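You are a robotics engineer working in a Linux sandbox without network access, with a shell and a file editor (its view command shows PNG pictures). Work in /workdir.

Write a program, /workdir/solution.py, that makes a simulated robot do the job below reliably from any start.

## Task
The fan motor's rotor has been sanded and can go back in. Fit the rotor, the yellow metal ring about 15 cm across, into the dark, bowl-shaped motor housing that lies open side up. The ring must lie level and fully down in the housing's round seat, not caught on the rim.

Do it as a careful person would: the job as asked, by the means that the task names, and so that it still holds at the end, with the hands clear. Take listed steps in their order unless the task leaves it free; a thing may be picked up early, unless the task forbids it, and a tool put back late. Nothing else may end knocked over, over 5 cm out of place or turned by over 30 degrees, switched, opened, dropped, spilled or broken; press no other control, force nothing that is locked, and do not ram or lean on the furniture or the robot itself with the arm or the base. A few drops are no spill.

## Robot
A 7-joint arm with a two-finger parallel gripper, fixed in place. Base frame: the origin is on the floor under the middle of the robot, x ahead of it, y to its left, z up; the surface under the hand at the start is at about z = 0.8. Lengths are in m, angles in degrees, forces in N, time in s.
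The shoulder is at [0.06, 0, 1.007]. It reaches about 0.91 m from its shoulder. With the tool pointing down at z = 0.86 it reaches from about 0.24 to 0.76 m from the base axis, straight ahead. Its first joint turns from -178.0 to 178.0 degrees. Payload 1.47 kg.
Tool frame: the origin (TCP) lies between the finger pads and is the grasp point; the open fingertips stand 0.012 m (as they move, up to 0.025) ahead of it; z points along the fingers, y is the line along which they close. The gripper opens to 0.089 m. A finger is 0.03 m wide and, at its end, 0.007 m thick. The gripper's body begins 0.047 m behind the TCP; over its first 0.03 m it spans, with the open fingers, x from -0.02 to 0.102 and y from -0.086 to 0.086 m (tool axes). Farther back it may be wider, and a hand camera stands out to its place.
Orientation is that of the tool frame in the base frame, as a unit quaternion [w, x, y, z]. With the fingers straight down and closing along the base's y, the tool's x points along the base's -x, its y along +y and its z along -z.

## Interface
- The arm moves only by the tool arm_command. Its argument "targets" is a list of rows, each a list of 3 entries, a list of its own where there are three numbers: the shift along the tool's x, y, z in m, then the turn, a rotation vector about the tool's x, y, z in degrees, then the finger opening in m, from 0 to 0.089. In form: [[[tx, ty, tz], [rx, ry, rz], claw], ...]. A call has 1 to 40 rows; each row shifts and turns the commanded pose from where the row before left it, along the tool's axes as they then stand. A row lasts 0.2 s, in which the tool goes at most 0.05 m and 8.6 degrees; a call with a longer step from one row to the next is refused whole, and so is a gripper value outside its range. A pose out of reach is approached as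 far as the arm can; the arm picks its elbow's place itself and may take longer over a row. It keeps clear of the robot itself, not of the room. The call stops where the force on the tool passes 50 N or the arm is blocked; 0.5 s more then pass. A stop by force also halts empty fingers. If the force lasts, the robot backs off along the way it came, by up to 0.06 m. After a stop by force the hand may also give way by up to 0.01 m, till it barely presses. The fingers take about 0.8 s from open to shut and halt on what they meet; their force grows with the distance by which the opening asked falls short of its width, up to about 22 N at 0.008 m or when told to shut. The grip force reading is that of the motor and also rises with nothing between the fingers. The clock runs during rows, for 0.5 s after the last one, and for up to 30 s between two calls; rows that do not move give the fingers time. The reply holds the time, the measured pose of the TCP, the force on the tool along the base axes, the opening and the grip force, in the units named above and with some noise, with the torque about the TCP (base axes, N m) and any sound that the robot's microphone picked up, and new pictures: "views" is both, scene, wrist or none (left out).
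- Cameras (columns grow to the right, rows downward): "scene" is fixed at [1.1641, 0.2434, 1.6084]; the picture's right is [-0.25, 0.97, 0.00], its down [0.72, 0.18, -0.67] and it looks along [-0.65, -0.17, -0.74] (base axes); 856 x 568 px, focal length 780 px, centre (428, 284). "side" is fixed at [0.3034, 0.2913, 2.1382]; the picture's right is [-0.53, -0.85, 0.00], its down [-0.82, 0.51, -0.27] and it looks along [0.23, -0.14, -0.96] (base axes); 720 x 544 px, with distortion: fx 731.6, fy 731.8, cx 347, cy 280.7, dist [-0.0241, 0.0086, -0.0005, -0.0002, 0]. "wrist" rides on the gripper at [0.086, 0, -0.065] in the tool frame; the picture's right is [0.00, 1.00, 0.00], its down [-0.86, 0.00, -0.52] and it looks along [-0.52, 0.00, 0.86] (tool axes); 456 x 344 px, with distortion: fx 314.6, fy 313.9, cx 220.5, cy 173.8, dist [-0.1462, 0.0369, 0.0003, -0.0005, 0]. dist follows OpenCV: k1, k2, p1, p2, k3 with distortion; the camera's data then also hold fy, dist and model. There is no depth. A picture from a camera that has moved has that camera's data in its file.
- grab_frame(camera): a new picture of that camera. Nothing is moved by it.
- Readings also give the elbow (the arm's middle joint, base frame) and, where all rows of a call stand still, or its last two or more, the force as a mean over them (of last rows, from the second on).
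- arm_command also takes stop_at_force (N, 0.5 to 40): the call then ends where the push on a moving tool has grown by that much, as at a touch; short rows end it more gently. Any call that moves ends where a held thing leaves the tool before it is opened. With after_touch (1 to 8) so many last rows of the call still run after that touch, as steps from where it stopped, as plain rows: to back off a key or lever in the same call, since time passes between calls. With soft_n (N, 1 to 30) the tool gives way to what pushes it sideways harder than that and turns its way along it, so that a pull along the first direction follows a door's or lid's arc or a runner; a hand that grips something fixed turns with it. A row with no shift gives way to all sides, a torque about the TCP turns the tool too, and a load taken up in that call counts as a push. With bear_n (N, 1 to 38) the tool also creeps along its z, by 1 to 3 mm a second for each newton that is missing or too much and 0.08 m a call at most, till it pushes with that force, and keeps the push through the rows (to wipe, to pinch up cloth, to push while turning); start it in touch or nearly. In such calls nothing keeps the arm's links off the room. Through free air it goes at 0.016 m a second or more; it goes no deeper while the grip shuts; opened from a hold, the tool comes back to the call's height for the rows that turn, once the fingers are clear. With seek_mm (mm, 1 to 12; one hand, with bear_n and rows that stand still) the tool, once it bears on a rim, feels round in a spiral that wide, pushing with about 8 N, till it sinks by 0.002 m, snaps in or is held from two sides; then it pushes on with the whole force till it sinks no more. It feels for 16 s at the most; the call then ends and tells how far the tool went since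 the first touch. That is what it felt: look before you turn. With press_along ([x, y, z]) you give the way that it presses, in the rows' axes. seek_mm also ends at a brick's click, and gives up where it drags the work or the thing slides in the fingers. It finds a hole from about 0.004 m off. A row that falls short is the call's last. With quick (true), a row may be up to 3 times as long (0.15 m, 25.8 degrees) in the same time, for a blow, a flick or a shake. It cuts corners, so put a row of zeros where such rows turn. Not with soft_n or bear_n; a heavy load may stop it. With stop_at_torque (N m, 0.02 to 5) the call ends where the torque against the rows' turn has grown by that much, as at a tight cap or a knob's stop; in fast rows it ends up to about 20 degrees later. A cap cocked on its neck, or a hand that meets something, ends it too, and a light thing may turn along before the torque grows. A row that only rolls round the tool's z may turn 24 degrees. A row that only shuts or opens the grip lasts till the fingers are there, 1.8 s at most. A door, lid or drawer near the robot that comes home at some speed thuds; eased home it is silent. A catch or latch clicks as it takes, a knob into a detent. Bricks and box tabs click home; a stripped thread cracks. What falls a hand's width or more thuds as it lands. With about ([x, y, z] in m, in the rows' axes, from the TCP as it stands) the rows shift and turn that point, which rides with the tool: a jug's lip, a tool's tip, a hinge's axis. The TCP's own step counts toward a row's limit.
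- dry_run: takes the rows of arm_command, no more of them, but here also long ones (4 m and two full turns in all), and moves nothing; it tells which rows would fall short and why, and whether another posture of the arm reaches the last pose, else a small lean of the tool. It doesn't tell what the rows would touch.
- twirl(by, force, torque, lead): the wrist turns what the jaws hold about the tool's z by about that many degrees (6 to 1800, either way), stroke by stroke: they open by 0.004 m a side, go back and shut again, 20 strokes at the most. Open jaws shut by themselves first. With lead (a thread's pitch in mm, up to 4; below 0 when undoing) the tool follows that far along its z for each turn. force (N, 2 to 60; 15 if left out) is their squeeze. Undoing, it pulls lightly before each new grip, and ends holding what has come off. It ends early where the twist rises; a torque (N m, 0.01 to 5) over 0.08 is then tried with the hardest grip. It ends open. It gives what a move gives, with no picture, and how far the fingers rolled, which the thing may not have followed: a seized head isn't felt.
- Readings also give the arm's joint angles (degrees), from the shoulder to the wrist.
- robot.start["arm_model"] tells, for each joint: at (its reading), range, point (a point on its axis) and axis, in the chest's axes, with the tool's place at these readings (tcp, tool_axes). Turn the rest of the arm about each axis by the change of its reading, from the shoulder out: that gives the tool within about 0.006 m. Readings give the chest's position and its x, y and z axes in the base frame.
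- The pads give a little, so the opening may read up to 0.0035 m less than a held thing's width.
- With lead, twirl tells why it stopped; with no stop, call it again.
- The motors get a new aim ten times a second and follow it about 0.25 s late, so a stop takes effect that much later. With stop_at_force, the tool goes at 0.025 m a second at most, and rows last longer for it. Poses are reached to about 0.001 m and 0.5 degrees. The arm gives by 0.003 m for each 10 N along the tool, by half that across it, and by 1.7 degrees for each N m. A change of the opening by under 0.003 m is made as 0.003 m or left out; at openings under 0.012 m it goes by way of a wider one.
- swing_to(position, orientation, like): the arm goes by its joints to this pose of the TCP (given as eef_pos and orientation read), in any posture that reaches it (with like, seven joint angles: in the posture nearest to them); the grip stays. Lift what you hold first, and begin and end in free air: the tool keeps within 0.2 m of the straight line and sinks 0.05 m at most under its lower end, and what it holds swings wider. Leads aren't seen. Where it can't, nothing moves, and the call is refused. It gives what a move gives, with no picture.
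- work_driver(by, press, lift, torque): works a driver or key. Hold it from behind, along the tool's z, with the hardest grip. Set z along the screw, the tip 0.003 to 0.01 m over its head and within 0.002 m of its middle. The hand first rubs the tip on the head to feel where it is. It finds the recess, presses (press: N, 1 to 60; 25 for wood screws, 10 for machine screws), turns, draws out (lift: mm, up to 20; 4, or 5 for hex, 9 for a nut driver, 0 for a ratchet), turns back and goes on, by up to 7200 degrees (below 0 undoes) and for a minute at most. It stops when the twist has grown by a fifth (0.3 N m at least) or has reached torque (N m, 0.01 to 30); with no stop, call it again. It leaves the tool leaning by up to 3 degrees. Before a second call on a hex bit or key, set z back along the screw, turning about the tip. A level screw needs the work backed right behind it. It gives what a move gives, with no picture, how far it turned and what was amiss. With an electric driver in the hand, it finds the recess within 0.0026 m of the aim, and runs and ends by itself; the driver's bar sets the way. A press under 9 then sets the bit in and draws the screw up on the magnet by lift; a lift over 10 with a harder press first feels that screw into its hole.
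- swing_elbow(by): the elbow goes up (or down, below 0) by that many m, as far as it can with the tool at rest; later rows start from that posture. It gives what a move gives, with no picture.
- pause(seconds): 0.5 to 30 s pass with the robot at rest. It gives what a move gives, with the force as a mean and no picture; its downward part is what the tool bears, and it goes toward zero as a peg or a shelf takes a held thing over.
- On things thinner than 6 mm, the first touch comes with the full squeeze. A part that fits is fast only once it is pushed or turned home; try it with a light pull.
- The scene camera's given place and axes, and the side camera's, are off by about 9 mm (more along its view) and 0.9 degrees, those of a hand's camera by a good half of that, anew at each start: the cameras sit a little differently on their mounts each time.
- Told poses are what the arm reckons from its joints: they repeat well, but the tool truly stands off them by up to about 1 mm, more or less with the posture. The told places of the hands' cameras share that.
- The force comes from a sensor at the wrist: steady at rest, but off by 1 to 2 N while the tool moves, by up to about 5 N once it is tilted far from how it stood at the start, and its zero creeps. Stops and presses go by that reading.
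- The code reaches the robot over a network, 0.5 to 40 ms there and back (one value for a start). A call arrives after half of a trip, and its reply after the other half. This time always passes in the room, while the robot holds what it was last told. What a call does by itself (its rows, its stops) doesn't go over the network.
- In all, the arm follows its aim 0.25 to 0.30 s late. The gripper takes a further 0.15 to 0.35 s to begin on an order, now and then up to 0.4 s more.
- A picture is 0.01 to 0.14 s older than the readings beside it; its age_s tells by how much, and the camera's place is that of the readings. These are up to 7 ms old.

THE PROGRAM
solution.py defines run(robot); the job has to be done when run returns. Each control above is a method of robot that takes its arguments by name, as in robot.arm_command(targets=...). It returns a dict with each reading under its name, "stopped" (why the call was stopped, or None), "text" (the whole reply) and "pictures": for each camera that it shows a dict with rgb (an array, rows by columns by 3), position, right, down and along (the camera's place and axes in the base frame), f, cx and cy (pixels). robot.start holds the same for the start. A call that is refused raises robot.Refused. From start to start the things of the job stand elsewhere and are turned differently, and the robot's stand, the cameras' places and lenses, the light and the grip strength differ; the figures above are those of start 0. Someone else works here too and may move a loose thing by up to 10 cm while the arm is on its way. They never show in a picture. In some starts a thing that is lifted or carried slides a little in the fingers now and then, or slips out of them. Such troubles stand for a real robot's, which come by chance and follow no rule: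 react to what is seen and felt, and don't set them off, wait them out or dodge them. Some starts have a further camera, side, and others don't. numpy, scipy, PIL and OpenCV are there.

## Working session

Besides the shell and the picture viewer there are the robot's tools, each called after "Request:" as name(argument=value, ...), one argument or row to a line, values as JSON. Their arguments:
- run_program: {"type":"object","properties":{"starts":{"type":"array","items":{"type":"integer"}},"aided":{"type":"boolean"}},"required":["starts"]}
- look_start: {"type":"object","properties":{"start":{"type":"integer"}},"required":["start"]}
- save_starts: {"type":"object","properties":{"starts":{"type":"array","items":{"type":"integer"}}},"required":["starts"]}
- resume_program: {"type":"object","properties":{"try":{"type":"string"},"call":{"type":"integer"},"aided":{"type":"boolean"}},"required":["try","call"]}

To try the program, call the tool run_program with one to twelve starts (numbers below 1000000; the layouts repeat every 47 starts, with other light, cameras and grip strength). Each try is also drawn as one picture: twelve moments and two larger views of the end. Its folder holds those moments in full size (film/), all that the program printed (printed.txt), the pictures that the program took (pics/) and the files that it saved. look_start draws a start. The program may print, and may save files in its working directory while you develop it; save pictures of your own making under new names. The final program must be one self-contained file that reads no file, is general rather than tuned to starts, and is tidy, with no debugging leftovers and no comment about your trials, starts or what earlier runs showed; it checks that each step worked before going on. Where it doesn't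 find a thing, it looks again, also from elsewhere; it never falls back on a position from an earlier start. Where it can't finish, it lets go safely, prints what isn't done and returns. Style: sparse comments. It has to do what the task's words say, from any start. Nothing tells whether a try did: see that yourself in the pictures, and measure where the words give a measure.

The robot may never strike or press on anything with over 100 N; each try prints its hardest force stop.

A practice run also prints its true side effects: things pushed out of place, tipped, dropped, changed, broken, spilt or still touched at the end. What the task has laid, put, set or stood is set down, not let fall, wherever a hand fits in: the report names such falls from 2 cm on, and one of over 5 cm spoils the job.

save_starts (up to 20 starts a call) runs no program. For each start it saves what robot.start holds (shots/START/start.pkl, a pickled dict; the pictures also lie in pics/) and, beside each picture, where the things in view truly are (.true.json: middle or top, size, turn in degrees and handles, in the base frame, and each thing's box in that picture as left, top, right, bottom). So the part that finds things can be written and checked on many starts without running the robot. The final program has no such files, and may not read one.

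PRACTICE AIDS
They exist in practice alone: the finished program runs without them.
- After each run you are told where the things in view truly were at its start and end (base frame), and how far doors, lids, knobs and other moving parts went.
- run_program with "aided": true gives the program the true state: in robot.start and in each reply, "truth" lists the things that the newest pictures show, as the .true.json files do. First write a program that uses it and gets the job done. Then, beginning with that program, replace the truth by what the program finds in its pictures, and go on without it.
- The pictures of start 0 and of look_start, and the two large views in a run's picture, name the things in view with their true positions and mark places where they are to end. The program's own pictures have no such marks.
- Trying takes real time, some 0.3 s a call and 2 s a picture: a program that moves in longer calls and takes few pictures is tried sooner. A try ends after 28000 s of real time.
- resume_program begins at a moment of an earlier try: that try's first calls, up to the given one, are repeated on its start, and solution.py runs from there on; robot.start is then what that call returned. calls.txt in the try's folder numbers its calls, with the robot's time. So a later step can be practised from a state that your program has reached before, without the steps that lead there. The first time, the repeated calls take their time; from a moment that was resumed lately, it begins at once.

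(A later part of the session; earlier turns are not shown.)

```bash
cd /workdir && tail -n 30 runs/015*/drop.txt | sed -e 's/ z \[[^]]*\]//'
```

```text
==> runs/015_start26/drop.txt <==
  lifted w15.0 off 247 4 t 5 H [0.588, -0.576, 0.827] 0 0.0
drop 128 off 118 8 t 32 H [0.588, -0.576, 0.827] 0 0.0
  lifted w14.7 off 117 7 t 6 H [0.588, -0.576, 0.827] 0 0.0
drop 24 off 18 -1 t 29 H [0.581, -0.57, 0.827] 0 0.0
  lifted w18.9 off 11 -1 t 6 H [0.577, -0.566, 0.827] 0 -1.0
   the ring slid in the fingers
  lifted w18.9 off 11 0 t 6 H [0.575, -0.562, 0.827] 0 0.0
   the ring slid in the fingers
  lifted w18.5 off 13 -1 t 4 H [0.572, -0.559, 0.827] 0 -1.0
   the ring slid in the fingers
  lifted w18.5 off 12 0 t 4 H [0.569, -0.555, 0.827] 0 0.0
   the ring slid in the fingers
  lifted w18.9 off 13 -1 t 5 H [0.567, -0.553, 0.827] 0 1.0
   the ring slid in the fingers
  lifted w18.5 off 12 0 t 3 H [0.564, -0.549, 0.827] 0 1.0
   the ring slid in the fingers
  lifted w17.5 off 13 0 t 1 H [0.562, -0.547, 0.827] 0 1.0
   the ring slid in the fingers
  lifted w17.8 off 13 -1 t 1 H [0.56, -0.543, 0.827] 0 1.0
   the ring slid in the fingers
  lifted w17.5 off 14 1 t 2 H [0.558, -0.541, 0.827] 0 2.0
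   the ring slid in the fingers
  lifted w17.5 off 15 -2 t 2 H [0.554, -0.538, 0.827] 0 1.0
   the ring slid in the fingers
  lifted w16.1 off 12 0 t 7 H [0.553, -0.534, 0.828] 0 1.0
   the ring slid in the fingers
  lifted w16.1 off 11 0 t 7 H [0.552, -0.532, 0.828] 0 2.0
   the ring slid in the fingers

==> runs/015_start4/drop.txt <==
  lifted w14.9 off 252 0 t 5 H [0.438, -0.576, 0.827] 0 0.0
drop 109 off 109 1 t 34 H [0.438, -0.577, 0.827] 0 0.0
  lifted w14.4 off 109 1 t 6 H [0.438, -0.577, 0.827] 0 0.0
drop 29 off 13 -1 t 22 H [0.424, -0.564, 0.827] 0 -1.0
  lifted w14.9 off 14 -4 t 6 H [0.423, -0.565, 0.827] 0 -1.0
drop 8 off 6 -2 t 10 H [0.422, -0.565, 0.827] 0 -1.0
   the ring is caught in the housing and has to be propped up
   the ring is caught in the housing and has to be propped up
   the ring is caught in the housing and has to be propped up
   the ring is caught in the housing and has to be propped up
   the ring is caught in the housing and has to be propped up
   the ring is caught in the housing and has to be propped up
   the fingers have no room at the ring
   the fingers have no room at the ring
   the fingers have no room at the ring
   the fingers have no room at the ring
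   the fingers have no room at the ring
   the fingers have no room at the ring

==> runs/015_start5/drop.txt <==
  lifted w15.1 off 246 -2 t 7 H [0.388, -0.576, 0.827] 0 0.0
drop 104 off 110 -4 t 34 H [0.388, -0.576, 0.827] 0 1.0
   the ring slipped out of the fingers
  lifted w14.5 off 114 -5 t 7 H [0.388, -0.576, 0.827] 0 0.0
drop 31 off 16 -0 t 27 H [0.387, -0.576, 0.827] 0 1.0
  lifted w14.8 off 16 -0 t 6 H [0.386, -0.574, 0.827] 0 0.0
drop 7 off 5 -1 t 8 H [0.386, -0.574, 0.827] 0 0.0
   the ring is caught in the housing and has to be propped up
   the ring slid in the fingers
done off -1 2 t 0 H [0.379, -0.565, 0.827] 0 0.0

==> runs/015_start7/drop.txt <==
  lifted w14.9 off 255 1 t 6 H [0.438, -0.576, 0.827] 0 0.0
drop 83 off 106 -5 t 35 H [0.438, -0.577, 0.827] 0 0.0
  lifted w14.9 off 105 -3 t 6 H [0.438, -0.577, 0.827] 0 0.0
drop 31 off 14 -0 t 25 H [0.437, -0.575, 0.827] 0 0.0
  lifted w14.9 off 12 1 t 7 H [0.434, -0.573, 0.827] 0 0.0
drop 9 off 6 2 t 10 H [0.434, -0.573, 0.827] 0 0.0
   the ring is caught in the housing and has to be propped up
done off 0 0 t 0 H [0.431, -0.565, 0.827] 0 0.0

==> runs/015_start73/drop.txt <==
  lifted w15.3 off 258 -2 t 6 H [0.588, -0.576, 0.827] 0 0.0
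drop 144 off 146 -2 t 26 H [0.588, -0.577, 0.827] 0 0.0
  lifted w14.8 off 147 -4 t 6 H [0.588, -0.577, 0.827] 0 0.0
drop 21 off 18 -1 t 29 H [0.583, -0.57, 0.827] 0 1.0
  lifted w19.2 off 11 -1 t 7 H [0.578, -0.567, 0.827] 0 1.0
   the ring slid in the fingers
  lifted w18.8 off 12 0 t 6 H [0.575, -0.561, 0.827] 0 2.0
   the ring slid in the fingers
  lifted w18.8 off 12 0 t 6 H [0.57, -0.556, 0.827] 0 1.0
   the ring slid in the fingers
  lifted w19.2 off 12 2 t 7 H [0.566, -0.552, 0.827] 0 1.0
   the ring slid in the fingers
  lifted w19.2 off 14 2 t 6 H [0.562, -0.548, 0.827] 0 1.0
   the ring slid in the fingers
  lifted w17.6 off 14 1 t 4 H [0.559, -0.543, 0.827] 0 2.0
   the ring slid in the fingers
  lifted w16.8 off 15 0 t 7 H [0.557, -0.539, 0.827] 0 3.0
   the ring slid in the fingers
  lifted w16.8 off 14 1 t 5 H [0.554, -0.535, 0.827] 0 3.0
   the ring slid in the fingers
  lifted w16.4 off 14 1 t 6 H [0.552, -0.532, 0.828] 0 4.0
   the ring slid in the fingers
  lifted w14.8 off 14 -1 t 6 H [0.551, -0.531, 0.828] 0 4.0
drop 5 off 4 1 t 7 H [0.552, -0.532, 0.828] 0 4.0
   the ring is caught in the housing and has to be propped up
   the ring is caught in the housing and has to be propped up
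   the ring is caught in the housing and has to be propped up
```

```bash
cd /workdir && ls parts && wc -l parts/* && cat parts/a_head.py parts/e_arm.py
```

```text
a_head.py
b_view.py
c_fit.py
d_kin.py
e_arm.py
f_look.py
g_job.py
x_collect.py
x_drop.py
x_push.py
x_trace.py
   66 parts/a_head.py
  133 parts/b_view.py
  128 parts/c_fit.py
   81 parts/d_kin.py
  165 parts/e_arm.py
  123 parts/f_look.py
  213 parts/g_job.py
   45 parts/x_collect.py
   31 parts/x_drop.py
   23 parts/x_push.py
   46 parts/x_trace.py
 1054 total
"""Fits the rotor ring into the seat of the fan motor's housing."""
from itertools import combinations, product

import cv2
import numpy as np
from scipy.ndimage import gaussian_filter1d, map_coordinates
from scipy.optimize import least_squares
from scipy.spatial.transform import Rotation

UP = np.array([0.0, 0.0, 1.0])
BENCH = 0.80
RIM_Z, LOOK_Z, PARK_Z = BENCH + 0.055, BENCH + 0.21, BENCH + 0.41

# The rotor is a steel core with a narrower yellow band on either face.
RING_R, RING_WALL_R, RING_WALL, RING_HALF, RING_WEIGHT = 0.075, 0.068, 0.0148, 0.012, 5.9
BAND_IN, BAND_OUT, BAND_BASE = 0.063, 0.0713, 0.0085
HOUSING_R, HUB_DEPTH, SEAT_DEPTH = 0.098, 0.034, 0.027
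HOUSING_PROFILE = [(HOUSING_R, 0.0), (HOUSING_R, 0.007), (0.08, 0.03), (0.06, 0.047)]
POST_R, POST_HEAD_R, POST_FOOT_R, POST_H = 0.014, 0.023, 0.037, 0.303

TIP = 0.025
OPEN, AJAR, EMPTY = 0.089, 0.03, 0.006


class Setback(Exception):
    """A step did not work."""


def unit(v):
    return v / np.maximum(np.linalg.norm(v, axis=-1, keepdims=True), 1e-9)


def dot(a, b):
    return np.sum(a * b, axis=-1)


def turn(vector):
    return Rotation.from_rotvec(vector).as_matrix()


def heading(angle):
    return np.stack([np.cos(angle), np.sin(angle), np.zeros_like(angle)], axis=-1)


def around(count):
    return heading(np.arange(count) * 2 * np.pi / count)


def wrap(angle):
    return (angle + np.pi) % (2 * np.pi) - np.pi


def arc(a, b):
    """Rotation vector of the shortest turn from direction a to direction b."""
    axis = np.cross(a, b)
    return unit(axis) * np.arctan2(np.linalg.norm(axis), a @ b)


def tilt(normal):
    return np.degrees(np.linalg.norm(arc(UP, normal)))


def apart(a, b):
    return np.linalg.norm((a - b)[..., :2], axis=-1)


class Arm:
    """Moves the tool along smooth paths that keep clear of the known obstacles."""

    def __init__(self, robot):
        self.robot, self.state = robot, robot.start
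        self.body = Body(robot.start)
        self.claw = OPEN
        self.held = None
        self.obstacles = {}

    def pose(self):
        w, x, y, z = self.state["orientation"]
        return np.array(self.state["eef_pos"], float), Rotation.from_quat([x, y, z, w]).as_matrix()

    def stance(self, position, axes):
        return stance_of(position, axes, self.body.shoulder)

    def outward(self, point):
        return unit((point - self.body.shoulder) * [1, 1, 0])

    def azimuth(self, point):
        x, y, _ = self.outward(point)
        return np.arctan2(y, x)

    def width(self):
        return self.state["gripper_width"]

    def load(self):
        return -self.state["ft_force"][2]

    def room(self, stances, extra=None, ignore=None):
        """Gap to the nearest obstacle, and reach to spare, at each stance."""
        if extra is None:
            extra = self.held.balls() if self.held else Body.SPREAD[:4 * (self.claw > AJAR)]
        centres, radii, spare = self.body.balls(stances, extra)
        gap = np.ones(len(centres))
        for name, cylinders in self.obstacles.items():
            for place, radius, low, high in cylinders if name != ignore else ():
                aside = apart(centres, place) - radius
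                above = np.maximum(centres[..., 2] - high, low - centres[..., 2])
                distance = np.where(np.minimum(aside, above) > 0, np.hypot(aside, above), np.maximum(aside, above))
                gap = np.minimum(gap, (distance - radii).min(axis=1))
        return gap, spare

    def reachable(self, position, axes):
        """The pose, leant outward about the fingertips as far as the arm's reach calls for."""
        tip = position + TIP * axes[:, 2]
        frames = turn(np.radians(np.arange(0, 40, 0.25))[:, None] * np.cross(self.outward(tip), UP)) @ axes
        positions = tip - TIP * frames[..., 2]
        index = np.argmax(np.minimum(self.body.solve(positions, frames)[3], 0))
        return positions[index], frames[index]

    def follow(self, positions, frames, **options):
        position, axes = self.pose()
        rows = []
        for point, frame in zip(positions, frames):
            spin = Rotation.from_matrix(axes.T @ frame).as_rotvec(degrees=True)
            rows.append([((point - position) @ axes).tolist(), spin.tolist(), self.claw])
            position, axes = point, frame
        self.state = self.robot.arm_command(targets=rows, **options)
        if self.held and self.width() < EMPTY:
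            raise Setback("the ring slipped out of the fingers")
        if self.state["stopped"] and not options:
            raise Setback("a move was " + self.state["stopped"])
        return bool(self.state["stopped"])

    def line(self, position, axes=None, speed=0.04, touch=None):
        """Straight move; with touch it ends at that force and tells whether it did."""
        start, frame = self.pose()
        spin = np.zeros(3) if axes is None else Rotation.from_matrix(axes @ frame.T).as_rotvec()
        seconds = max(np.linalg.norm(position - start), 0.15 * np.linalg.norm(spin)) / speed
        shares = np.linspace(0, 1, int(np.clip(5 * seconds + 1, 2, 40)) + 1)[1:, None]
        shares, options = (shares, {"stop_at_force": touch}) if touch else (ease(shares), {})
        return self.follow(start + shares * (position - start), turn(shares * spin) @ frame, **options)

    def rise(self, height, speed=0.04):
        """Straight up, drawing in as far as the arm's reach calls for."""
        position, axes = self.pose()
        places = position + height * UP - np.arange(0, 0.25, 0.001)[:, None] * self.outward(position)
        spare = self.body.solve(places, np.tile(axes, (len(places), 1, 1)))[3]
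        self.line(places[np.argmax(spare >= 0)], speed=speed)

    def plan(self, goal, ignore=None):
        """Stances from here to the goal, bowed in azimuth and distance to stay clear."""
        start = self.stance(*self.pose())
        shares = np.linspace(0, 1, 41)[:, None]
        direct, waves = start + shares * (goal - start), np.sin(np.pi * shares * [1, 2, 3])
        end_gaps, end_spare = self.room(direct[[0, -1]], ignore=ignore)

        def judge(bows):
            paths = np.tile(direct, (len(bows), 1, 1))
            paths[..., :2] += waves @ bows
            gap, spare = (a.reshape(len(bows), -1) for a in self.room(paths.reshape(-1, 6), ignore=ignore))
            steps = np.diff(paths, axis=1)
            length = np.hypot(steps[..., 0] * paths[:, 1:, 1], np.hypot(steps[..., 1], steps[..., 2])).sum(axis=1)
            short = np.maximum(min(end_spare.min(), 0) - spare, min(0.27, start[1], goal[1]) - paths[..., 1])
            short = np.maximum(short, 0).max(axis=1)
            tight = np.maximum(0.05 - gap, 0) ** 2
            cost = length + 2000 * tight.mean(axis=1) + 1000 * tight.max(axis=1) + 200 * short
            return paths, cost, gap.min(axis=1), short

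        random = np.random.default_rng(0)
        best, spread = np.zeros((1, 3, 2)), np.array([[0.25, 0.2], [0.15, 0.06], [0.08, 0.05]])
        paths, _, gap, short = judge(best)
        if gap[0] >= min(0.05, end_gaps.min()) - 0.002 and short[0] < 0.002:
            return paths[0]
        for _ in range(8):
            bows = np.concatenate([best, best[0] + spread * random.normal(size=(100, 3, 2))])
            best, spread = bows[[np.argmin(judge(bows)[1])]], spread * 0.65
        paths, _, gap, short = judge(best)
        if gap[0] < min(0.012, end_gaps.min() - 0.003) or short[0] > 0.003:
            raise Setback("there is no clear way")
        return paths[0]

    def legs(self, goal, speed, longest, ignore=None):
        """Goes to a stance, handing back control after each leg."""
        path = self.plan(goal, ignore)
        positions, frames = pose_of(path, self.body.shoulder)
        spins = Rotation.from_matrix(frames[1:] @ frames[:-1].transpose(0, 2, 1)).magnitude()
        steps = np.maximum(np.linalg.norm(np.diff(positions, axis=0), axis=1), 0.32 * spins)
        marks = np.r_[0, np.cumsum(steps + 1e-9)]
        count = int(np.ceil(marks[-1] / longest))
        length = marks[-1] / count
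        shares = ease(np.linspace(0, 1, int(5 * length / speed) + 4))
        for done in range(count):
            stances = np.stack([np.interp((done + shares) * length, marks, column) for column in path.T], axis=1)
            positions, frames = pose_of(stances, self.body.shoulder)
            positions += (1 - shares[:, None]) * (self.pose()[0] - positions[0])
            self.follow(positions[1:], frames[1:])
            yield

    def travel(self, goal, speed=0.14, ignore=None):
        list(self.legs(goal, speed, 7 * speed, ignore))

    def swing(self, stance):
        """Goes by the joints to a stance, with the elbow straight up."""
        position, axes = pose_of(stance, self.body.shoulder)
        x, y, z, w = Rotation.from_matrix(axes[0]).as_quat().tolist()
        self.state = self.robot.swing_to(position=position[0].tolist(), orientation=[w, x, y, z],
                                         like=self.body.solve(position, axes)[0][0].tolist())

    def park(self, azimuth):
        """Draws the hand up and in, above all that stands on the bench, and faces it that way."""
        stance = self.stance(*self.pose())
        stance[1:3] = min(stance[1], 0.4), PARK_Z
        self.line(pose_of(stance, self.body.shoulder)[0][0], speed=0.1)
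        self.swing(np.array([azimuth, 0.38, PARK_Z, 1.2, 0, 0]))

    def straighten(self):
        if abs(self.state["joint angles"][2]) > 8:
            self.swing(self.stance(*self.pose()))

    def grip(self, opening):
        if opening != self.claw:
            self.claw = float(opening)
            self.state = self.robot.arm_command(targets=[[[0, 0, 0], [0, 0, 0], self.claw]])

    def settle(self):
        self.state = self.robot.pause(seconds=0.5)


def ease(shares):
    return shares * shares * (3 - 2 * shares)
```

```bash
cd /workdir && cat parts/f_look.py parts/g_job.py
```

```text
class Scout:
    """Finds the ring, the housing and the pipe stand that is in the way between them."""

    CAMERA = np.array([0.086, 0.0, -0.065])
    GAZE = unit(np.array([-0.43, 0.0, 0.9]))

    def __init__(self, robot, arm):
        self.robot, self.arm = robot, arm
        self.cameras = [name for name in ("scene", "side") if name in robot.start["pictures"]]
        self.mount, self.views = np.zeros(6), []
        self.housing = self.ring_hint = None

    def picture(self, camera="wrist"):
        if camera != "wrist":
            return View(self.robot.grab_frame(camera=camera)["pictures"][camera])
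        self.arm.settle()
        view = View(self.robot.grab_frame(camera=camera)["pictures"][camera])
        view.mount = self.mount
        return view

    def learn_mount(self, *views):
        if len(self.views) < 8:
            self.views += views
            self.mount = calibrate(self.views)

    def set_post(self, place, doubt):
        top = BENCH + POST_H
        self.arm.obstacles["post"] = [(place, POST_R + doubt, 0, top), (place, POST_HEAD_R + doubt, top - 0.05, top),
                                      (place, POST_FOOT_R + doubt, 0, BENCH + 0.012)]

    def set_housing(self, top):
        self.housing = top
        self.arm.obstacles["housing"] = [(top, HOUSING_R + 0.002, 0, top[2])]

    def look_at(self, target, distance=0.26, twist=70, lean=(0, 0)):
        """Takes a wrist picture of the target from a clear stance, near the wished twist and lean."""
        arm = self.arm
        wish = np.array([twist, *lean])
        options = np.array([(t, side, out) for t in range(-140, 141, 10) for side in range(-20, 21, 10)
                            for out in range(-50, 21, 5)])
        frames = pose_of(np.c_[np.tile([arm.azimuth(target), 0, 0], (len(options), 1)), np.radians(options)],
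                         arm.body.shoulder)[1]
        rays, offsets = frames @ self.GAZE, frames @ self.CAMERA
        distances = np.maximum(distance, (LOOK_Z + offsets[:, 2] - target[2]) / -rays[:, 2])
        stances = np.array([arm.stance(*pose) for pose in zip(target - distances[:, None] * rays - offsets, frames)])
        gap, spare = arm.room(stances, Body.SPREAD)
        cost = np.abs(options - wish) @ [0.3, 1, 1] + 300 * (distances - distance) + 2000 * np.maximum(0.05 - gap, 0)
        cost[(gap < 0.02) | (spare < 0.005) | (stances[:, 1] < 0.25) | (np.abs(stances[:, 3]) > 2.6)] = np.inf
        if np.isinf(cost.min()):
            raise Setback("there is no clear place to look from")
        arm.travel(stances[np.argmin(cost)])
        arm.grip(OPEN)
        return self.picture()

    def sightings(self, search, hint):
        """Rough places of a thing: where it last was, then what any camera shows as the arm sweeps round."""
        tried = []
        if hint is not None:
            tried.append(hint)
            yield hint
        azimuth = self.arm.azimuth(self.arm.pose()[0])
        for sweep in (None, 0, 0.8, 1.6, -0.8, -1.6):
            if sweep is not None:
                self.arm.travel(np.array([np.clip(azimuth + sweep, -2.9, 2.9), 0.4, PARK_Z, 1.9, -0.3, -0.2]))
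            finds = [search(self.picture(camera)) for camera in self.cameras + ["wrist"]]
            for place, score in sorted(finds, key=lambda find: -find[1]):
                if score > 0.3 and all(apart(place, other) > 0.05 for other in tried):
                    tried.append(place)
                    yield place

    def find(self, name, search, measure, hint):
        """Checks each sighting from close by, and looks once more if the thing is off to one side."""
        for place in self.sightings(search, hint):
            if apart(place, self.arm.body.shoulder) > 1.0:
                continue
            for last in (False, True):
                view = self.look_at(place)
                centre, thing = measure(view, place)
                if thing is None:
                    break
                if last or apart(centre, place) < 0.035:
                    return thing, view
                place = centre
        raise Setback(f"the {name} was not found")

    def find_housing(self):
        def measure(view, near):
            top = measure_housing(view, near)
            return top, top
        top, view = self.find("housing", search_housing, measure, self.housing)
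        self.set_housing(top)
        return view

    def find_ring(self):
        def measure(view, near):
            ring, support = measure_ring(view, near)
            return (ring.centre, ring) if support > 0.45 else (None, None)
        ring, view = self.find("ring", search_ring, measure, self.ring_hint)
        self.ring_hint = ring.centre
        return ring, view

    def survey(self):
        arm = self.arm
        fixed = [self.picture(camera) for camera in self.cameras]
        self.housing = max((search_housing(view) for view in fixed), key=lambda find: find[1])[0]
        self.ring_hint = max((search_ring(view) for view in fixed), key=lambda find: find[1])[0]
        arm.park(arm.azimuth(self.housing))
        post, score = max((search_post([view]) for view in (fixed[0], self.picture("scene"))),
                          key=lambda find: find[1])
        if score > 0.35:
            self.set_post(post, 0.05)
        views = [self.find_housing()]
        for distance, twist, lean in ((0.25, 130, (0, 0)), (0.33, 40, (10, -20)), (0.25, -70, (0, 0))):
            views.append(self.look_at(self.housing, distance, twist, lean))
        aside = post if score > 0.35 else self.housing - 0.15 * arm.outward(self.housing)
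        for twist, lean in ((-70, (0, -20)), (-130, (0, -15))):
            views.append(self.look_at(aside + 0.08 * UP, 0.35, twist, lean))
        self.learn_mount(*views)
        post, score = search_post(views[-2:], aside, 0.15, 0.002)
        if score > 0.35:
            self.set_post(post, 0.004)


class Job:
    CARRY_Z, CROSS_Z = BENCH + 0.035, RIM_Z + 0.012
    # Distances of the ring from the housing's middle: clear of it, flat on its rim, and propped up in it.
    BESIDE, ON_RIM, PROPPED = 0.2, 0.055, 0.015
    FINGER_CORNERS = np.array(list(product((-0.015, 0.015), (-0.022, -0.015, 0.015, 0.022), [TIP])))

    def __init__(self, robot):
        self.arm = Arm(robot)
        self.scout = Scout(robot, self.arm)
        self.surveyed = self.housing_known = False
        self.bad_grips = []
        self.wall_depth = self.pitch = self.droop = self.tare = 0.0

    def offset(self, ring):
        return apart(ring.centre, self.scout.housing)

    def is_seated(self, ring):
        raised = ring.centre[2] - RING_HALF - (RIM_Z - SEAT_DEPTH)
        return tilt(ring.normal) < 2.5 and self.offset(ring) < 0.006 and abs(raised) < 0.008

    def floor(self, points):
        radii = apart(points, self.scout.housing)
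        return np.select([radii < RING_R, radii < HOUSING_R + 0.004], [RIM_Z - SEAT_DEPTH, RIM_Z], BENCH)

    def choose_grasp(self, ring):
        """Tool pose astride the ring's wall, fingertips level with its underside, and the depth that is barred."""
        arm, best = self.arm, (np.inf, None, None, None)
        for angle, pitch in product(range(-70, 101, 5), (0, -8, 8, -16, 16)):
            spoke = turn(arc(UP, ring.normal)) @ turn(np.radians(angle) * UP) @ -arm.outward(ring.centre)
            tip = ring.centre + RING_WALL_R * spoke - RING_HALF * ring.normal
            axes = turn(np.radians(pitch) * spoke) @ np.c_[np.cross(ring.normal, spoke), spoke, -ring.normal]
            position, axes = arm.reachable(tip - TIP * axes[:, 2], axes)
            corners = position + self.FINGER_CORNERS @ axes.T
            barred = max(0, (self.floor(corners) - corners[:, 2]).max())
            stance = arm.stance(position + (barred + 0.014) * UP, axes)
            (gap,), (spare,) = arm.room(stance, Body.SPREAD[:0])
            headroom = (position[2] + Body.HAND[1:, :3] @ axes[2] - Body.HAND[1:, 3]).min() + barred - BENCH
            skew, roll = np.degrees(np.arcsin(np.abs(ring.normal @ axes[:, :2])))
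            cost = (0.03 * abs(angle) + 0.7 * roll + 0.08 * skew ** 2 + 1500 * barred + 200 * max(0.03 - gap, 0)
                    + 6 * sum(apart(tip, other) < 0.03 for other in self.bad_grips))
            possible = min(gap, headroom) > 0.003 and spare > -0.01 and stance[1] > 0.22 and abs(stance[3]) < 2.85
            if possible and barred < 0.019 and cost < best[0]:
                best = cost, position, axes, barred
        if best[1] is None:
            raise Setback("the fingers have no room at the ring")
        return best[1:]

    def pick(self, ring, view):
        arm, scout, normal = self.arm, self.scout, ring.normal
        position, axes, barred = self.choose_grasp(ring)
        arm.straighten()
        arm.grip(AJAR)
        arm.travel(arm.stance(*arm.reachable(position + 0.045 * normal, axes)))
        close = scout.picture()
        self.tare = arm.load()
        scout.learn_mount(view, close)
        still, support = fit_ring([close], ring)
        if support < 0.15 or apart(still.centre, ring.centre) > 0.012:
            raise Setback("the ring is no longer where it was seen")
        position = position + fit_ring([view, close], ring)[0].centre - ring.centre
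        self.bad_grips.append(position + TIP * axes[:, 2])
        arm.line(*arm.reachable(position + 0.034 * normal, axes), speed=0.02)
        if arm.line(*arm.reachable(position + (barred + 0.007) * normal, axes), speed=0.012, touch=4):
            raise Setback("the fingers met something beside the ring")
        arm.line(position - 0.002 * normal, axes, speed=0.005, touch=3)
        short = (arm.pose()[0] - position) @ normal
        arm.grip(0)
        if not RING_WALL - 0.0015 < arm.width() < RING_WALL + 0.009:
            raise Setback("the fingers did not close on the ring's core")
        self.bad_grips.pop()
        self.wall_depth, self.pitch = TIP - RING_HALF + short, -np.arcsin(normal @ axes[:, 0])
        self.sense_hold()
        # Only a grip over the wall's whole height bears the ring's weight.
        if short > 0.004 and self.offset(ring) < self.ON_RIM:
            self.housing_known = False
            raise Setback("the ring is caught in the housing and has to be propped up")
        if short > 0.004 and tilt(-axes[:, 2]) > 8 and self.offset(ring) > self.BESIDE:
            arm.travel(arm.stance(*arm.pose()) + [0, -0.07, 0.002, 0, 0, 0], 0.04)
            raise Setback("the ring had to be drawn nearer")

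    def hang(self):
        return turn([0, self.pitch, 0]) @ turn([-np.radians(self.droop), 0, 0])

    def sense_hold(self):
        """Updates how the ring hangs in the hand; as it droops, it prises the fingers apart."""
        self.droop = np.clip(1 + 5000 * (self.arm.width() - RING_WALL), 1.5, 12)
        hang = self.hang()
        self.arm.held = Ring([0, 0, self.wall_depth] - RING_WALL_R * hang[:, 1], hang[:, 2])

    def check_hold(self, droop):
        self.sense_hold()
        borne = self.arm.load() - self.tare
        if self.droop > droop or borne < 0.7 * RING_WEIGHT or self.arm.width() < RING_WALL - 0.0015:
            raise Setback("the ring slid in the fingers")

    def holding(self):
        return self.arm.held.out_of(*self.arm.pose())

    def here(self):
        """The held ring's middle, and the level direction from there to the fingers."""
        return self.holding().centre, unit(self.arm.pose()[1] @ self.hang()[:, 1] * [1, 1, 0])

    def short_of_housing(self, distance):
        spoke = -self.arm.outward(self.scout.housing)
        return self.scout.housing + distance * spoke, spoke

    def pose_for(self, centre, spoke, height, slope):
        """Tool pose with the ring's gripped side at a height and its free side raised by slope degrees."""
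        axes = np.c_[np.cross(UP, spoke), spoke, -UP] @ turn([np.radians(slope), 0, 0]) @ self.hang().T
        position = centre - axes @ self.arm.held.centre
        position[2] = height - max(TIP, self.wall_depth + RING_HALF) * axes[2, 2]
        return self.arm.reachable(position, axes)

    def bring(self):
        """Carries the ring low over the bench, to short of the housing."""
        arm = self.arm
        arm.line(*self.pose_for(*self.here(), self.CARRY_Z, 2), speed=0.025)
        self.check_hold(8)
        distance = np.clip(apart(self.scout.housing, arm.body.shoulder) - 0.36, self.BESIDE, 0.25)
        for _ in arm.legs(arm.stance(*self.pose_for(*self.short_of_housing(distance), self.CARRY_Z, 2)), 0.08, 0.14):
            self.check_hold(8)
        self.check_hold(5)

    def cross(self):
        """Lifts the ring above the housing's rim and takes it across, its free side well up till that is over."""
        arm, self.housing_known = self.arm, False
        arm.line(*self.pose_for(*self.here(), max(self.CROSS_Z, arm.pose()[0][2] - TIP + 0.005), 6), speed=0.035)
        self.check_hold(7)
        for distance, slope in ((0.185, 6), (0.16, 6), (self.ON_RIM, 3), (0, 1)):
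            if distance == 0 or self.offset(self.holding()) > distance + 0.01:
                pose = self.pose_for(*self.short_of_housing(distance), self.CROSS_Z, slope)
                arm.travel(arm.stance(*pose), 0.07, "housing")
                self.check_hold(7)

    def insert(self):
        """Dips the ring's free side into the seat, rests the fingers on the rim and lets the ring settle."""
        arm, scout = self.arm, self.scout
        view = scout.picture()
        top, score = search_hub(view, scout.housing, 0.012)
        if score < 0.4:
            top, score = search_hub(view, scout.housing, 0.035)
        if score < 0.22:
            raise Setback("the housing is no longer where it was seen")
        scout.set_housing(top)
        dip = -np.degrees((SEAT_DEPTH - 0.004 + max(0, TIP - RING_HALF - self.wall_depth)) / (2 * BAND_OUT))
        arm.line(*self.pose_for(*self.short_of_housing(0), RIM_Z + 0.007, 0), speed=0.02)
        self.check_hold(8)
        arm.line(*self.pose_for(*self.short_of_housing(-0.0005), RIM_Z + 0.003, dip), speed=0.016)
        # With the free side snug against the seat's wall, the gripped side clears its edge.
        arm.line(*self.pose_for(*self.short_of_housing(-0.003), RIM_Z + 0.002, dip), speed=0.008)
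        arm.line(*self.pose_for(*self.short_of_housing(-0.003), RIM_Z - 0.008, dip), speed=0.005, touch=2)
        scout.ring_hint, arm.held = self.holding().centre, None
        arm.grip(arm.width() - 0.0025)

    def set_down(self):
        """Lowers the held ring to the nearest place where it can be gripped afresh."""
        arm, housing = self.arm, self.scout.housing
        centre, spoke = self.here()
        away, offset = unit((centre - housing) * [1, 1, 0]), apart(centre, housing)
        if offset < 0.035:
            arm.line(*self.pose_for(housing + self.PROPPED * spoke, spoke, self.CROSS_Z, -16), speed=0.02)
            return
        floor = RIM_Z if offset < 0.11 else BENCH
        if offset < 0.18:
            centre = housing + (self.ON_RIM if floor == RIM_Z else self.BESIDE) * away
            arm.travel(arm.stance(*self.pose_for(centre, spoke, self.CROSS_Z, 0)), 0.05, "housing")
        arm.line(*self.pose_for(centre, spoke, floor - 0.004, 1.5 - self.droop), speed=0.02, touch=6)

    def let_go(self):
        arm = self.arm
        try:
            if arm.held and arm.width() > EMPTY:
                self.set_down()
        except (Setback, arm.robot.Refused) as setback:
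            print(f"On the way down, {setback}.")
        if arm.held:
            self.scout.ring_hint, arm.held = self.holding().centre, None
        arm.grip(max(arm.claw, AJAR))
        position, axes = arm.pose()
        if position[2] < LOOK_Z - 0.07:
            arm.line(*arm.reachable(position - 0.04 * axes[:, 2], axes))
            arm.rise(max(0.0, LOOK_Z - 0.1 - position[2]), 0.08)

    def attempt(self):
        """One round of looking and, unless the ring is seen in its seat, of fitting it."""
        scout = self.scout
        if not self.surveyed:
            scout.survey()
        elif not self.housing_known:
            scout.find_housing()
        self.surveyed = self.housing_known = True
        ring, view = scout.find_ring()
        if self.is_seated(ring):
            return True
        self.pick(ring, view)
        if self.offset(ring) > 0.28:
            self.bring()
        self.cross()
        self.insert()
        return False


def run(robot):
    job = Job(robot)
    for _ in range(30):
        for step in (job.attempt, job.let_go):
            try:
                if step():
                    print("The rotor lies level and fully down in the housing's seat.")
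                    return
            except (Setback, robot.Refused) as setback:
                print(f"Trying again: {setback}.")
    print("Not done: the rotor was not seen lying in the housing's seat.")
```

```bash
cd /workdir && cat parts/b_view.py parts/c_fit.py parts/d_kin.py
```

```text
class View:
    """A picture with its camera."""

    def __init__(self, picture):
        log = np.log(cv2.GaussianBlur(picture["rgb"].astype(np.float32), (0, 0), 0.7) + 12)
        red, green, blue = np.moveaxis(log, -1, 0)
        self.grey = cv2.cvtColor(picture["rgb"], cv2.COLOR_RGB2GRAY)
        self.light = log.max(axis=-1)
        self.yellow = green - blue - 1.5 * np.abs(red - green - 0.05)
        self.position = np.array(picture["position"], float)
        self.axes = np.array([picture[k] for k in ("right", "down", "along")], float)
        self.focal = picture["f"], picture.get("fy", picture["f"])
        self.centre = picture["cx"], picture["cy"]
        self.dist = np.array(picture.get("dist", np.zeros(5)), float)
        self.mount = np.zeros(6)  # shift and turn of the camera off its told place

    def eye(self):
        return self.position + self.mount[:3] @ self.axes

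    def frame(self):
        return self.axes.T @ turn(self.mount[3:])

    def rays(self, pixels):
        """Directions of pixels in the camera's own axes."""
        lens = np.array([[self.focal[0], 0, self.centre[0]], [0, self.focal[1], self.centre[1]], [0, 0, 1]])
        flat = cv2.undistortPoints(np.array(pixels, float)[:, None], lens, self.dist)[:, 0]
        return unit(np.c_[flat, np.ones(len(flat))])

    def project(self, points):
        c = (points - self.eye()) @ self.frame()
        depth = np.maximum(c[..., 2], 1e-3)
        x, y = c[..., 0] / depth, c[..., 1] / depth
        k1, k2, p1, p2, k3 = self.dist
        r2 = np.minimum(x * x + y * y, 1.5)
        scale = 1 + r2 * (k1 + r2 * (k2 + r2 * k3))
        u = x * scale + 2 * p1 * x * y + p2 * (r2 + 2 * x * x)
        v = y * scale + 2 * p2 * x * y + p1 * (r2 + 2 * y * y)
        return np.stack([u, v], axis=-1) * self.focal + self.centre

    def at(self, image, points):
        return sample(image, self.project(points))


def sample(image, pixels):
    return map_coordinates(image, [pixels[..., 1], pixels[..., 0]], order=1, cval=np.nan)


def grid(middle, half, step, z):
    ticks = np.arange(-half, half, step)
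    x, y = np.meshgrid(middle[0] + ticks, middle[1] + ticks, indexing="ij")
    return np.stack([x, y, np.full_like(x, z)], axis=-1)


def best_of(places, score):
    index = np.unravel_index(np.argmax(score), score.shape)
    return places[index], score[index]


def vote(contrast, full):
    return np.nan_to_num(np.clip(contrast / full, -0.5, 1))


def search_circle(view, image, z, contrast, middle, half, normal=UP, step=0.003):
    """Best place for a circle in a plane; contrast judges one spoke from its values by radius."""
    places = grid((0, 0), half + 0.12, step, 0.0) @ turn(arc(UP, normal)).T + [middle[0], middle[1], z]
    plan = view.at(image, places).astype(np.float32)
    rows, columns = np.indices(plan.shape, np.float32)
    sight = view.eye() - places
    slant = (sight[..., :2] / sight[..., 2:]).astype(np.float32)
    score = 0
    for x, y, _ in around(36).astype(np.float32):
        def value(radius):
            return cv2.remap(plan, columns + y * radius / step, rows + x * radius / step,
                             cv2.INTER_LINEAR, borderValue=np.nan)
        score = score + contrast(value, x * slant[..., 0] + y * slant[..., 1]) / 36
    pad = int(0.12 / step)
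    return best_of(places[pad:-pad, pad:-pad], score[pad:-pad, pad:-pad])


def search_ring(view, middle=(0, 0), half=1.0, z=BENCH + RING_HALF, normal=UP):
    def contrast(value, _):
        return vote(value(RING_WALL_R) - np.maximum(value(0.054), value(0.083)), 0.35)
    top, score = search_circle(view, view.yellow, z + RING_HALF, contrast, middle, half, normal)
    return top - RING_HALF * normal, score


def search_housing(view, middle=(0, 0), half=1.0):
    def contrast(value, slant):
        outline = np.maximum.reduce([radius + depth * slant for radius, depth in HOUSING_PROFILE])
        return vote(value(outline + 0.008) - np.maximum(value(outline - 0.006), value(0.083)), 0.5)
    return search_circle(view, view.light, RIM_Z, contrast, middle, half)


def search_hub(view, top, half):
    """Middle of the housing's rim, from the concentric circles of the hub and bearing below it."""
    pattern = np.arange(0.005, 0.0215, 0.0006)[:, None, None] * around(32)
    hub = top - HUB_DEPTH * UP
    for reach, step in ((half, 0.0008), (0.0012, 0.0001)):
        places = grid(hub, reach, step, hub[2])
        slopes = np.diff(view.at(view.light, places[:, :, None, None] + pattern), axis=2)
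        agreement = np.nan_to_num(np.tanh(slopes / 0.08)).mean(axis=3)
        hub, score = best_of(places, np.sqrt((agreement ** 2).mean(axis=2)))
    return hub + HUB_DEPTH * UP, score


def measure_housing(view, near):
    top, outline = search_housing(view, near, 0.15)
    exact, hub = search_hub(view, top, 0.014)
    return exact if outline > 0.3 and hub > 0.3 else top if outline > 0.6 else None


def search_post(views, middle=(0, 0), half=0.9, step=0.005):
    """Best place for the pipe stand: a dark upright shaft with a head, on a round foot."""
    places = grid(middle, half, step, BENCH)
    score = 0
    for view in views:
        away = unit((places - view.eye()) * [1, 1, 0])
        side = np.cross(UP, away)

        def edge(point, way, radius):
            return (view.at(view.light, point + way * (radius + 0.006))
                    - view.at(view.light, point + way * (radius - 0.006)))

        levels = [(z, POST_R) for z in np.linspace(0.05, 0.23, 8)] + [(POST_H - 0.02, POST_HEAD_R)] * 2
        for z, radius in levels:
            point = places + z * UP
            score = score + 0.06 * vote(np.minimum(edge(point, side, radius), edge(point, -side, radius)), 0.4)
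        for angle in np.radians(np.linspace(-120, 120, 8)):
            way = np.sin(angle) * side - np.cos(angle) * away
            score = score + 0.05 * vote(edge(places + 0.006 * UP, way, POST_FOOT_R), 0.4)
    return best_of(places, score / len(views))


class Ring:
    def __init__(self, centre, normal=UP):
        self.centre, self.normal = np.array(centre, float), unit(normal)

    def spokes(self, count):
        return around(count) @ turn(arc(UP, self.normal)).T

    def balls(self, count=20, radius=0.014):
        return np.c_[self.centre + RING_WALL_R * self.spokes(count), np.full(count, radius)]

    def out_of(self, position, axes):
        return Ring(position + axes @ self.centre, -axes @ self.normal)


def cross_sections(view, image, curve, reach):
    """Profiles of the image across a closed curve, from the inside out, with their pixels and directions."""
    pixels = view.project(curve)
    tangent = unit(np.roll(pixels, -1, axis=0) - np.roll(pixels, 1, axis=0))
    outward = tangent[:, ::-1] * [-1, 1]
    scale = view.focal[0] / np.linalg.norm(curve - view.eye(), axis=1)
    steps = np.linspace(-reach, reach, 81) * scale[:, None]
    lines = pixels[:, None] + steps[..., None] * outward[:, None]
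    return sample(image, lines), lines, outward


def band_edges(view, ring, count):
    """Inner and outer outline of the upper yellow band, side faces included."""
    spokes = ring.spokes(count)
    edges = []
    for radius, sign in ((BAND_IN, -1), (BAND_OUT, 1)):
        circle = ring.centre + radius * spokes
        side_shows = sign * dot(view.eye() - circle, spokes) > 0
        edges.append(circle + np.where(side_shows, BAND_BASE, RING_HALF)[:, None] * ring.normal)
    return np.array(edges)


def trace_band(view, ring, reach, count):
    edges = band_edges(view, ring, count)
    profiles, lines, outward = cross_sections(view, view.yellow, edges.mean(axis=0), reach)
    expected = view.project(edges)
    found = np.full((2, count, 2), np.nan)
    for i, profile in enumerate(profiles):
        if np.isnan(profile).mean() > 0.4:
            continue
        peak, floor = np.nanargmax(profile), np.nanpercentile(profile, 15)
        level = (np.nanpercentile(profile, 88) + floor) / 2
        beside = np.flatnonzero(profile < level)
        k = np.searchsorted(beside, peak)
        if level - floor > 0.1 and 0 < k < len(beside):
            for side, (a, b) in enumerate(((beside[k - 1], beside[k - 1] + 1), (beside[k], beside[k] - 1))):
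                share = (level - profile[a]) / (profile[b] - profile[a])
                found[side, i] = lines[i, a] + share * (lines[i, b] - lines[i, a])
    width, wanted = (dot(pair[1] - pair[0], outward) for pair in (found, expected))
    return found, outward, (width > 0.6 * wanted) & (width < 1.4 * wanted + 2)


def soften(misses, scale):
    return np.sign(misses) * scale * np.sqrt(np.log1p((misses / scale) ** 2))


def fit_ring(views, guess, prior=None, count=120):
    """The ring's pose from its yellow band, and the share of the band that bears it out."""
    def ring_at(x):
        return Ring(guess.centre + x[:3], guess.normal + [x[3], x[4], 0])

    def misses(x):
        return np.hstack([dot(view.project(band_edges(view, ring_at(x), count)) - found, outward)[:, good]
                          for view, (found, outward, good) in zip(views, traces)])

    def errors(x):
        return np.r_[soften(misses(x).ravel(), softness), prior(ring_at(x)) if prior else x * [30, 30, 30, 2, 2]]

    x = np.zeros(5)
    for reach, softness in ((0.022, 3), (0.016, 2), (0.011, 1), (0.01, 0.7)):
        traces = [trace_band(view, ring_at(x), reach, count) for view in views]
        if misses(x).shape[1] < 0.1 * count:
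            return guess, 0.0
        x = least_squares(errors, x, x_scale=0.01, max_nfev=25).x
    return ring_at(x), (np.abs(misses(x).mean(axis=0)) < 1.5).sum() / count / len(views)


def measure_ring(view, near):
    """Finds the ring in a close picture, lying flat, raised or aslant."""
    lies = [(z, UP) for z in (0, 0.03, 0.055)]
    lies += [(0.03, unit(UP + slope * way)) for slope in (0.25, 0.5) for way in around(8)]
    best = None, 0.0
    for batch in (lies[:3], lies[3:]):
        finds = [(*search_ring(view, near, 0.15, BENCH + RING_HALF + z, normal), normal) for z, normal in batch]
        for centre, score, normal in sorted(finds, key=lambda find: -find[1])[:2]:
            if score > 0.2 and best[1] < 0.8:
                best = max(best, fit_ring([view], Ring(centre, normal)), key=lambda fit: fit[1])
        if best[1] > 0.7:
            break
    return best


def calibrate(views):
    """The hand camera's error on its mount, from spots that several of its pictures show."""
    sift = cv2.SIFT_create(nfeatures=1500, contrastThreshold=0.012, enable_precise_upscale=True)
    spots = [sift.detectAndCompute(view.grey, None) for view in views]
    pairs = []
    for (one, (keys, looks)), (two, (other_keys, other_looks)) in combinations(zip(views, spots), 2):
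        if min(len(keys), len(other_keys)) < 10:
            continue
        pixels = np.array([(keys[a.queryIdx].pt, other_keys[a.trainIdx].pt)
                           for a, b in cv2.BFMatcher().knnMatch(looks, other_looks, 2)
                           if a.distance < 0.72 * b.distance]).reshape(-1, 2, 2)
        pixels = pixels[np.linalg.norm(pixels[:, 0] - pixels[:, 1], axis=1) > 5]
        if len(pixels) > 6:
            pairs.append((one, two, one.rays(pixels[:, 0]), two.rays(pixels[:, 1])))

    def gaps(mount):
        for view in views:
            view.mount = mount
        misses = [[]]
        for one, two, a, b in pairs:
            a, b, base = a @ one.frame().T, b @ two.frame().T, unit(two.eye() - one.eye())
            spread = np.linalg.norm(np.c_[np.cross(a, base), np.cross(b, base)], axis=1)
            misses.append(one.focal[0] * (np.cross(a, b) @ base) / (spread + 1e-9))
        return np.concatenate(misses)

    mount, play = np.zeros(6), np.repeat([0.008, 0.015], 3)
    for softness in (5, 2, 0.6):
        mount = least_squares(lambda x: np.r_[soften(gaps(x), softness), x / play], mount, x_scale=0.01).x
    gaps(mount)
    return mount


# A stance is a tool pose about the shoulder's upright axis:
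# azimuth, distance, height, twist of the hand, and its lean as a level rotation vector.
def pose_of(stances, shoulder):
    s = np.atleast_2d(stances)
    position = shoulder * [1, 1, 0] + s[:, 1:2] * heading(s[:, 0]) + s[:, 2:3] * UP
    lean = turn(np.c_[s[:, 4:6], np.zeros(len(s))])
    return position, turn(s[:, :1] * UP) @ lean @ turn(-s[:, 3:4] * UP) * [1, -1, -1]


def stance_of(position, axes, shoulder):
    x, y, _ = position - shoulder
    azimuth = np.arctan2(y, x)
    local = turn(-azimuth * UP) @ axes
    lean = arc(-UP, local[:, 2])
    upright = turn(-lean) @ local
    twist = -np.arctan2(upright[1, 0], upright[0, 0])
    return np.array([azimuth, np.hypot(x, y), position[2], twist, lean[0], lean[1]])


class Body:
    """The arm with its elbow straight up, wrapped in balls for clearance checks."""

    # Rows are x, y, z, radius: in the tool's axes, and from the wrist along, left of and above the forearm.
    HAND = np.array([
        [0, 0, 0.008, 0.024], [0, 0.025, -0.025, 0.027], [0, -0.025, -0.025, 0.027],
        [0, 0.04, -0.065, 0.035], [0, -0.04, -0.065, 0.035], [0, 0, -0.11, 0.05], [0, 0, -0.16, 0.048],
        [0, 0, -0.2, 0.044], [0, 0, -0.245, 0.046], [0.095, 0, -0.075, 0.035], [0.06, 0, -0.11, 0.03],
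        [-0.05, 0, -0.11, 0.035]])
    SPREAD = np.array([[0, 0.05, -0.005, 0.024], [0, -0.05, -0.005, 0.024],
                       [0, 0.068, -0.05, 0.026], [0, -0.068, -0.05, 0.026]])
    FOREARM = np.array([
        [0, 0.035, 0, 0.048], [0.04, 0.015, 0, 0.048],
        [0, -0.02, 0, 0.048], [0, -0.07, 0, 0.048], [-0.06, -0.075, 0, 0.042], [-0.11, -0.05, 0, 0.045],
        [-0.15, -0.015, 0, 0.045], [-0.19, 0, 0, 0.047], [-0.24, 0, 0, 0.05], [-0.28, 0.02, -0.02, 0.06],
        [-0.34, 0.05, -0.075, 0.065], [-0.34, -0.02, -0.075, 0.065]])

    def __init__(self, start):
        model = start["arm_model"]
        points, axes = np.array(model["point"]), np.array(model["axis"])
        self.shoulder = points[0] + start["chest position"]
        upper, fore = points[3] - points[1], points[5] - points[3]
        self.upper, self.fore = np.linalg.norm(upper), np.linalg.norm(fore)
        self.upper_bend = np.linalg.norm(arc(upper, axes[2]))
        self.fore_bend = np.linalg.norm(arc(fore, axes[4]))
        hand = np.array(model["tcp"]) - points[5]
        self.hand = hand @ axes[6]
        self.offset = np.linalg.norm(np.cross(hand, axes[6]))

    def solve(self, position, axes):
        """Joint angles, wrist points, forearm axes and the reach to spare for rows of tool poses."""
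        tool = axes[..., 2]
        foot = position - self.hand * tool - self.shoulder
        along = foot * [1, 1, 0]
        for _ in range(4):
            out = unit(along - dot(along, tool)[:, None] * tool)
            wrist = foot - self.offset * out
            span = np.linalg.norm(wrist, axis=1)
            azimuth, rise = np.arctan2(wrist[:, 1], wrist[:, 0]), np.arcsin(wrist[:, 2] / span)
            near, far = (np.arccos(np.clip((a * a + span ** 2 - b * b) / (2 * a * span), -1, 1))
                         for a, b in ((self.upper, self.fore), (self.fore, self.upper)))
            slope = rise - far - self.fore_bend
            along = np.cos(slope)[:, None] * heading(azimuth) + np.sin(slope)[:, None] * UP
        left, level = unit(np.cross(along, tool)), heading(azimuth + np.pi / 2)
        pitch = np.pi / 2 - rise - near - self.upper_bend
        joints = np.degrees(np.stack([
            azimuth, pitch, 0 * pitch, np.pi / 2 - slope - pitch,
            np.arctan2(dot(np.cross(level, left), along), dot(level, left)), np.arccos(dot(along, tool)),
            np.arctan2(dot(np.cross(out, axes[..., 0]), tool), dot(out, axes[..., 0]))], axis=1))
        forearm = np.stack([along, left, np.cross(along, left)], axis=1)
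        return joints, wrist + self.shoulder, forearm, np.minimum(self.upper + self.fore - 0.004 - span, span - 0.22)

    def balls(self, stances, extra):
        """Centres and radii of the balls at each stance, and the reach to spare."""
        position, axes = pose_of(stances, self.shoulder)
        _, wrist, forearm, spare = self.solve(position, axes)
        hand = np.vstack([self.HAND, extra])
        centres = np.concatenate([position[:, None] + hand[:, :3] @ axes.transpose(0, 2, 1),
                                  wrist[:, None] + self.FOREARM[:, :3] @ forearm], axis=1)
        return centres, np.r_[hand[:, 3], self.FOREARM[:, 3]], spare
```

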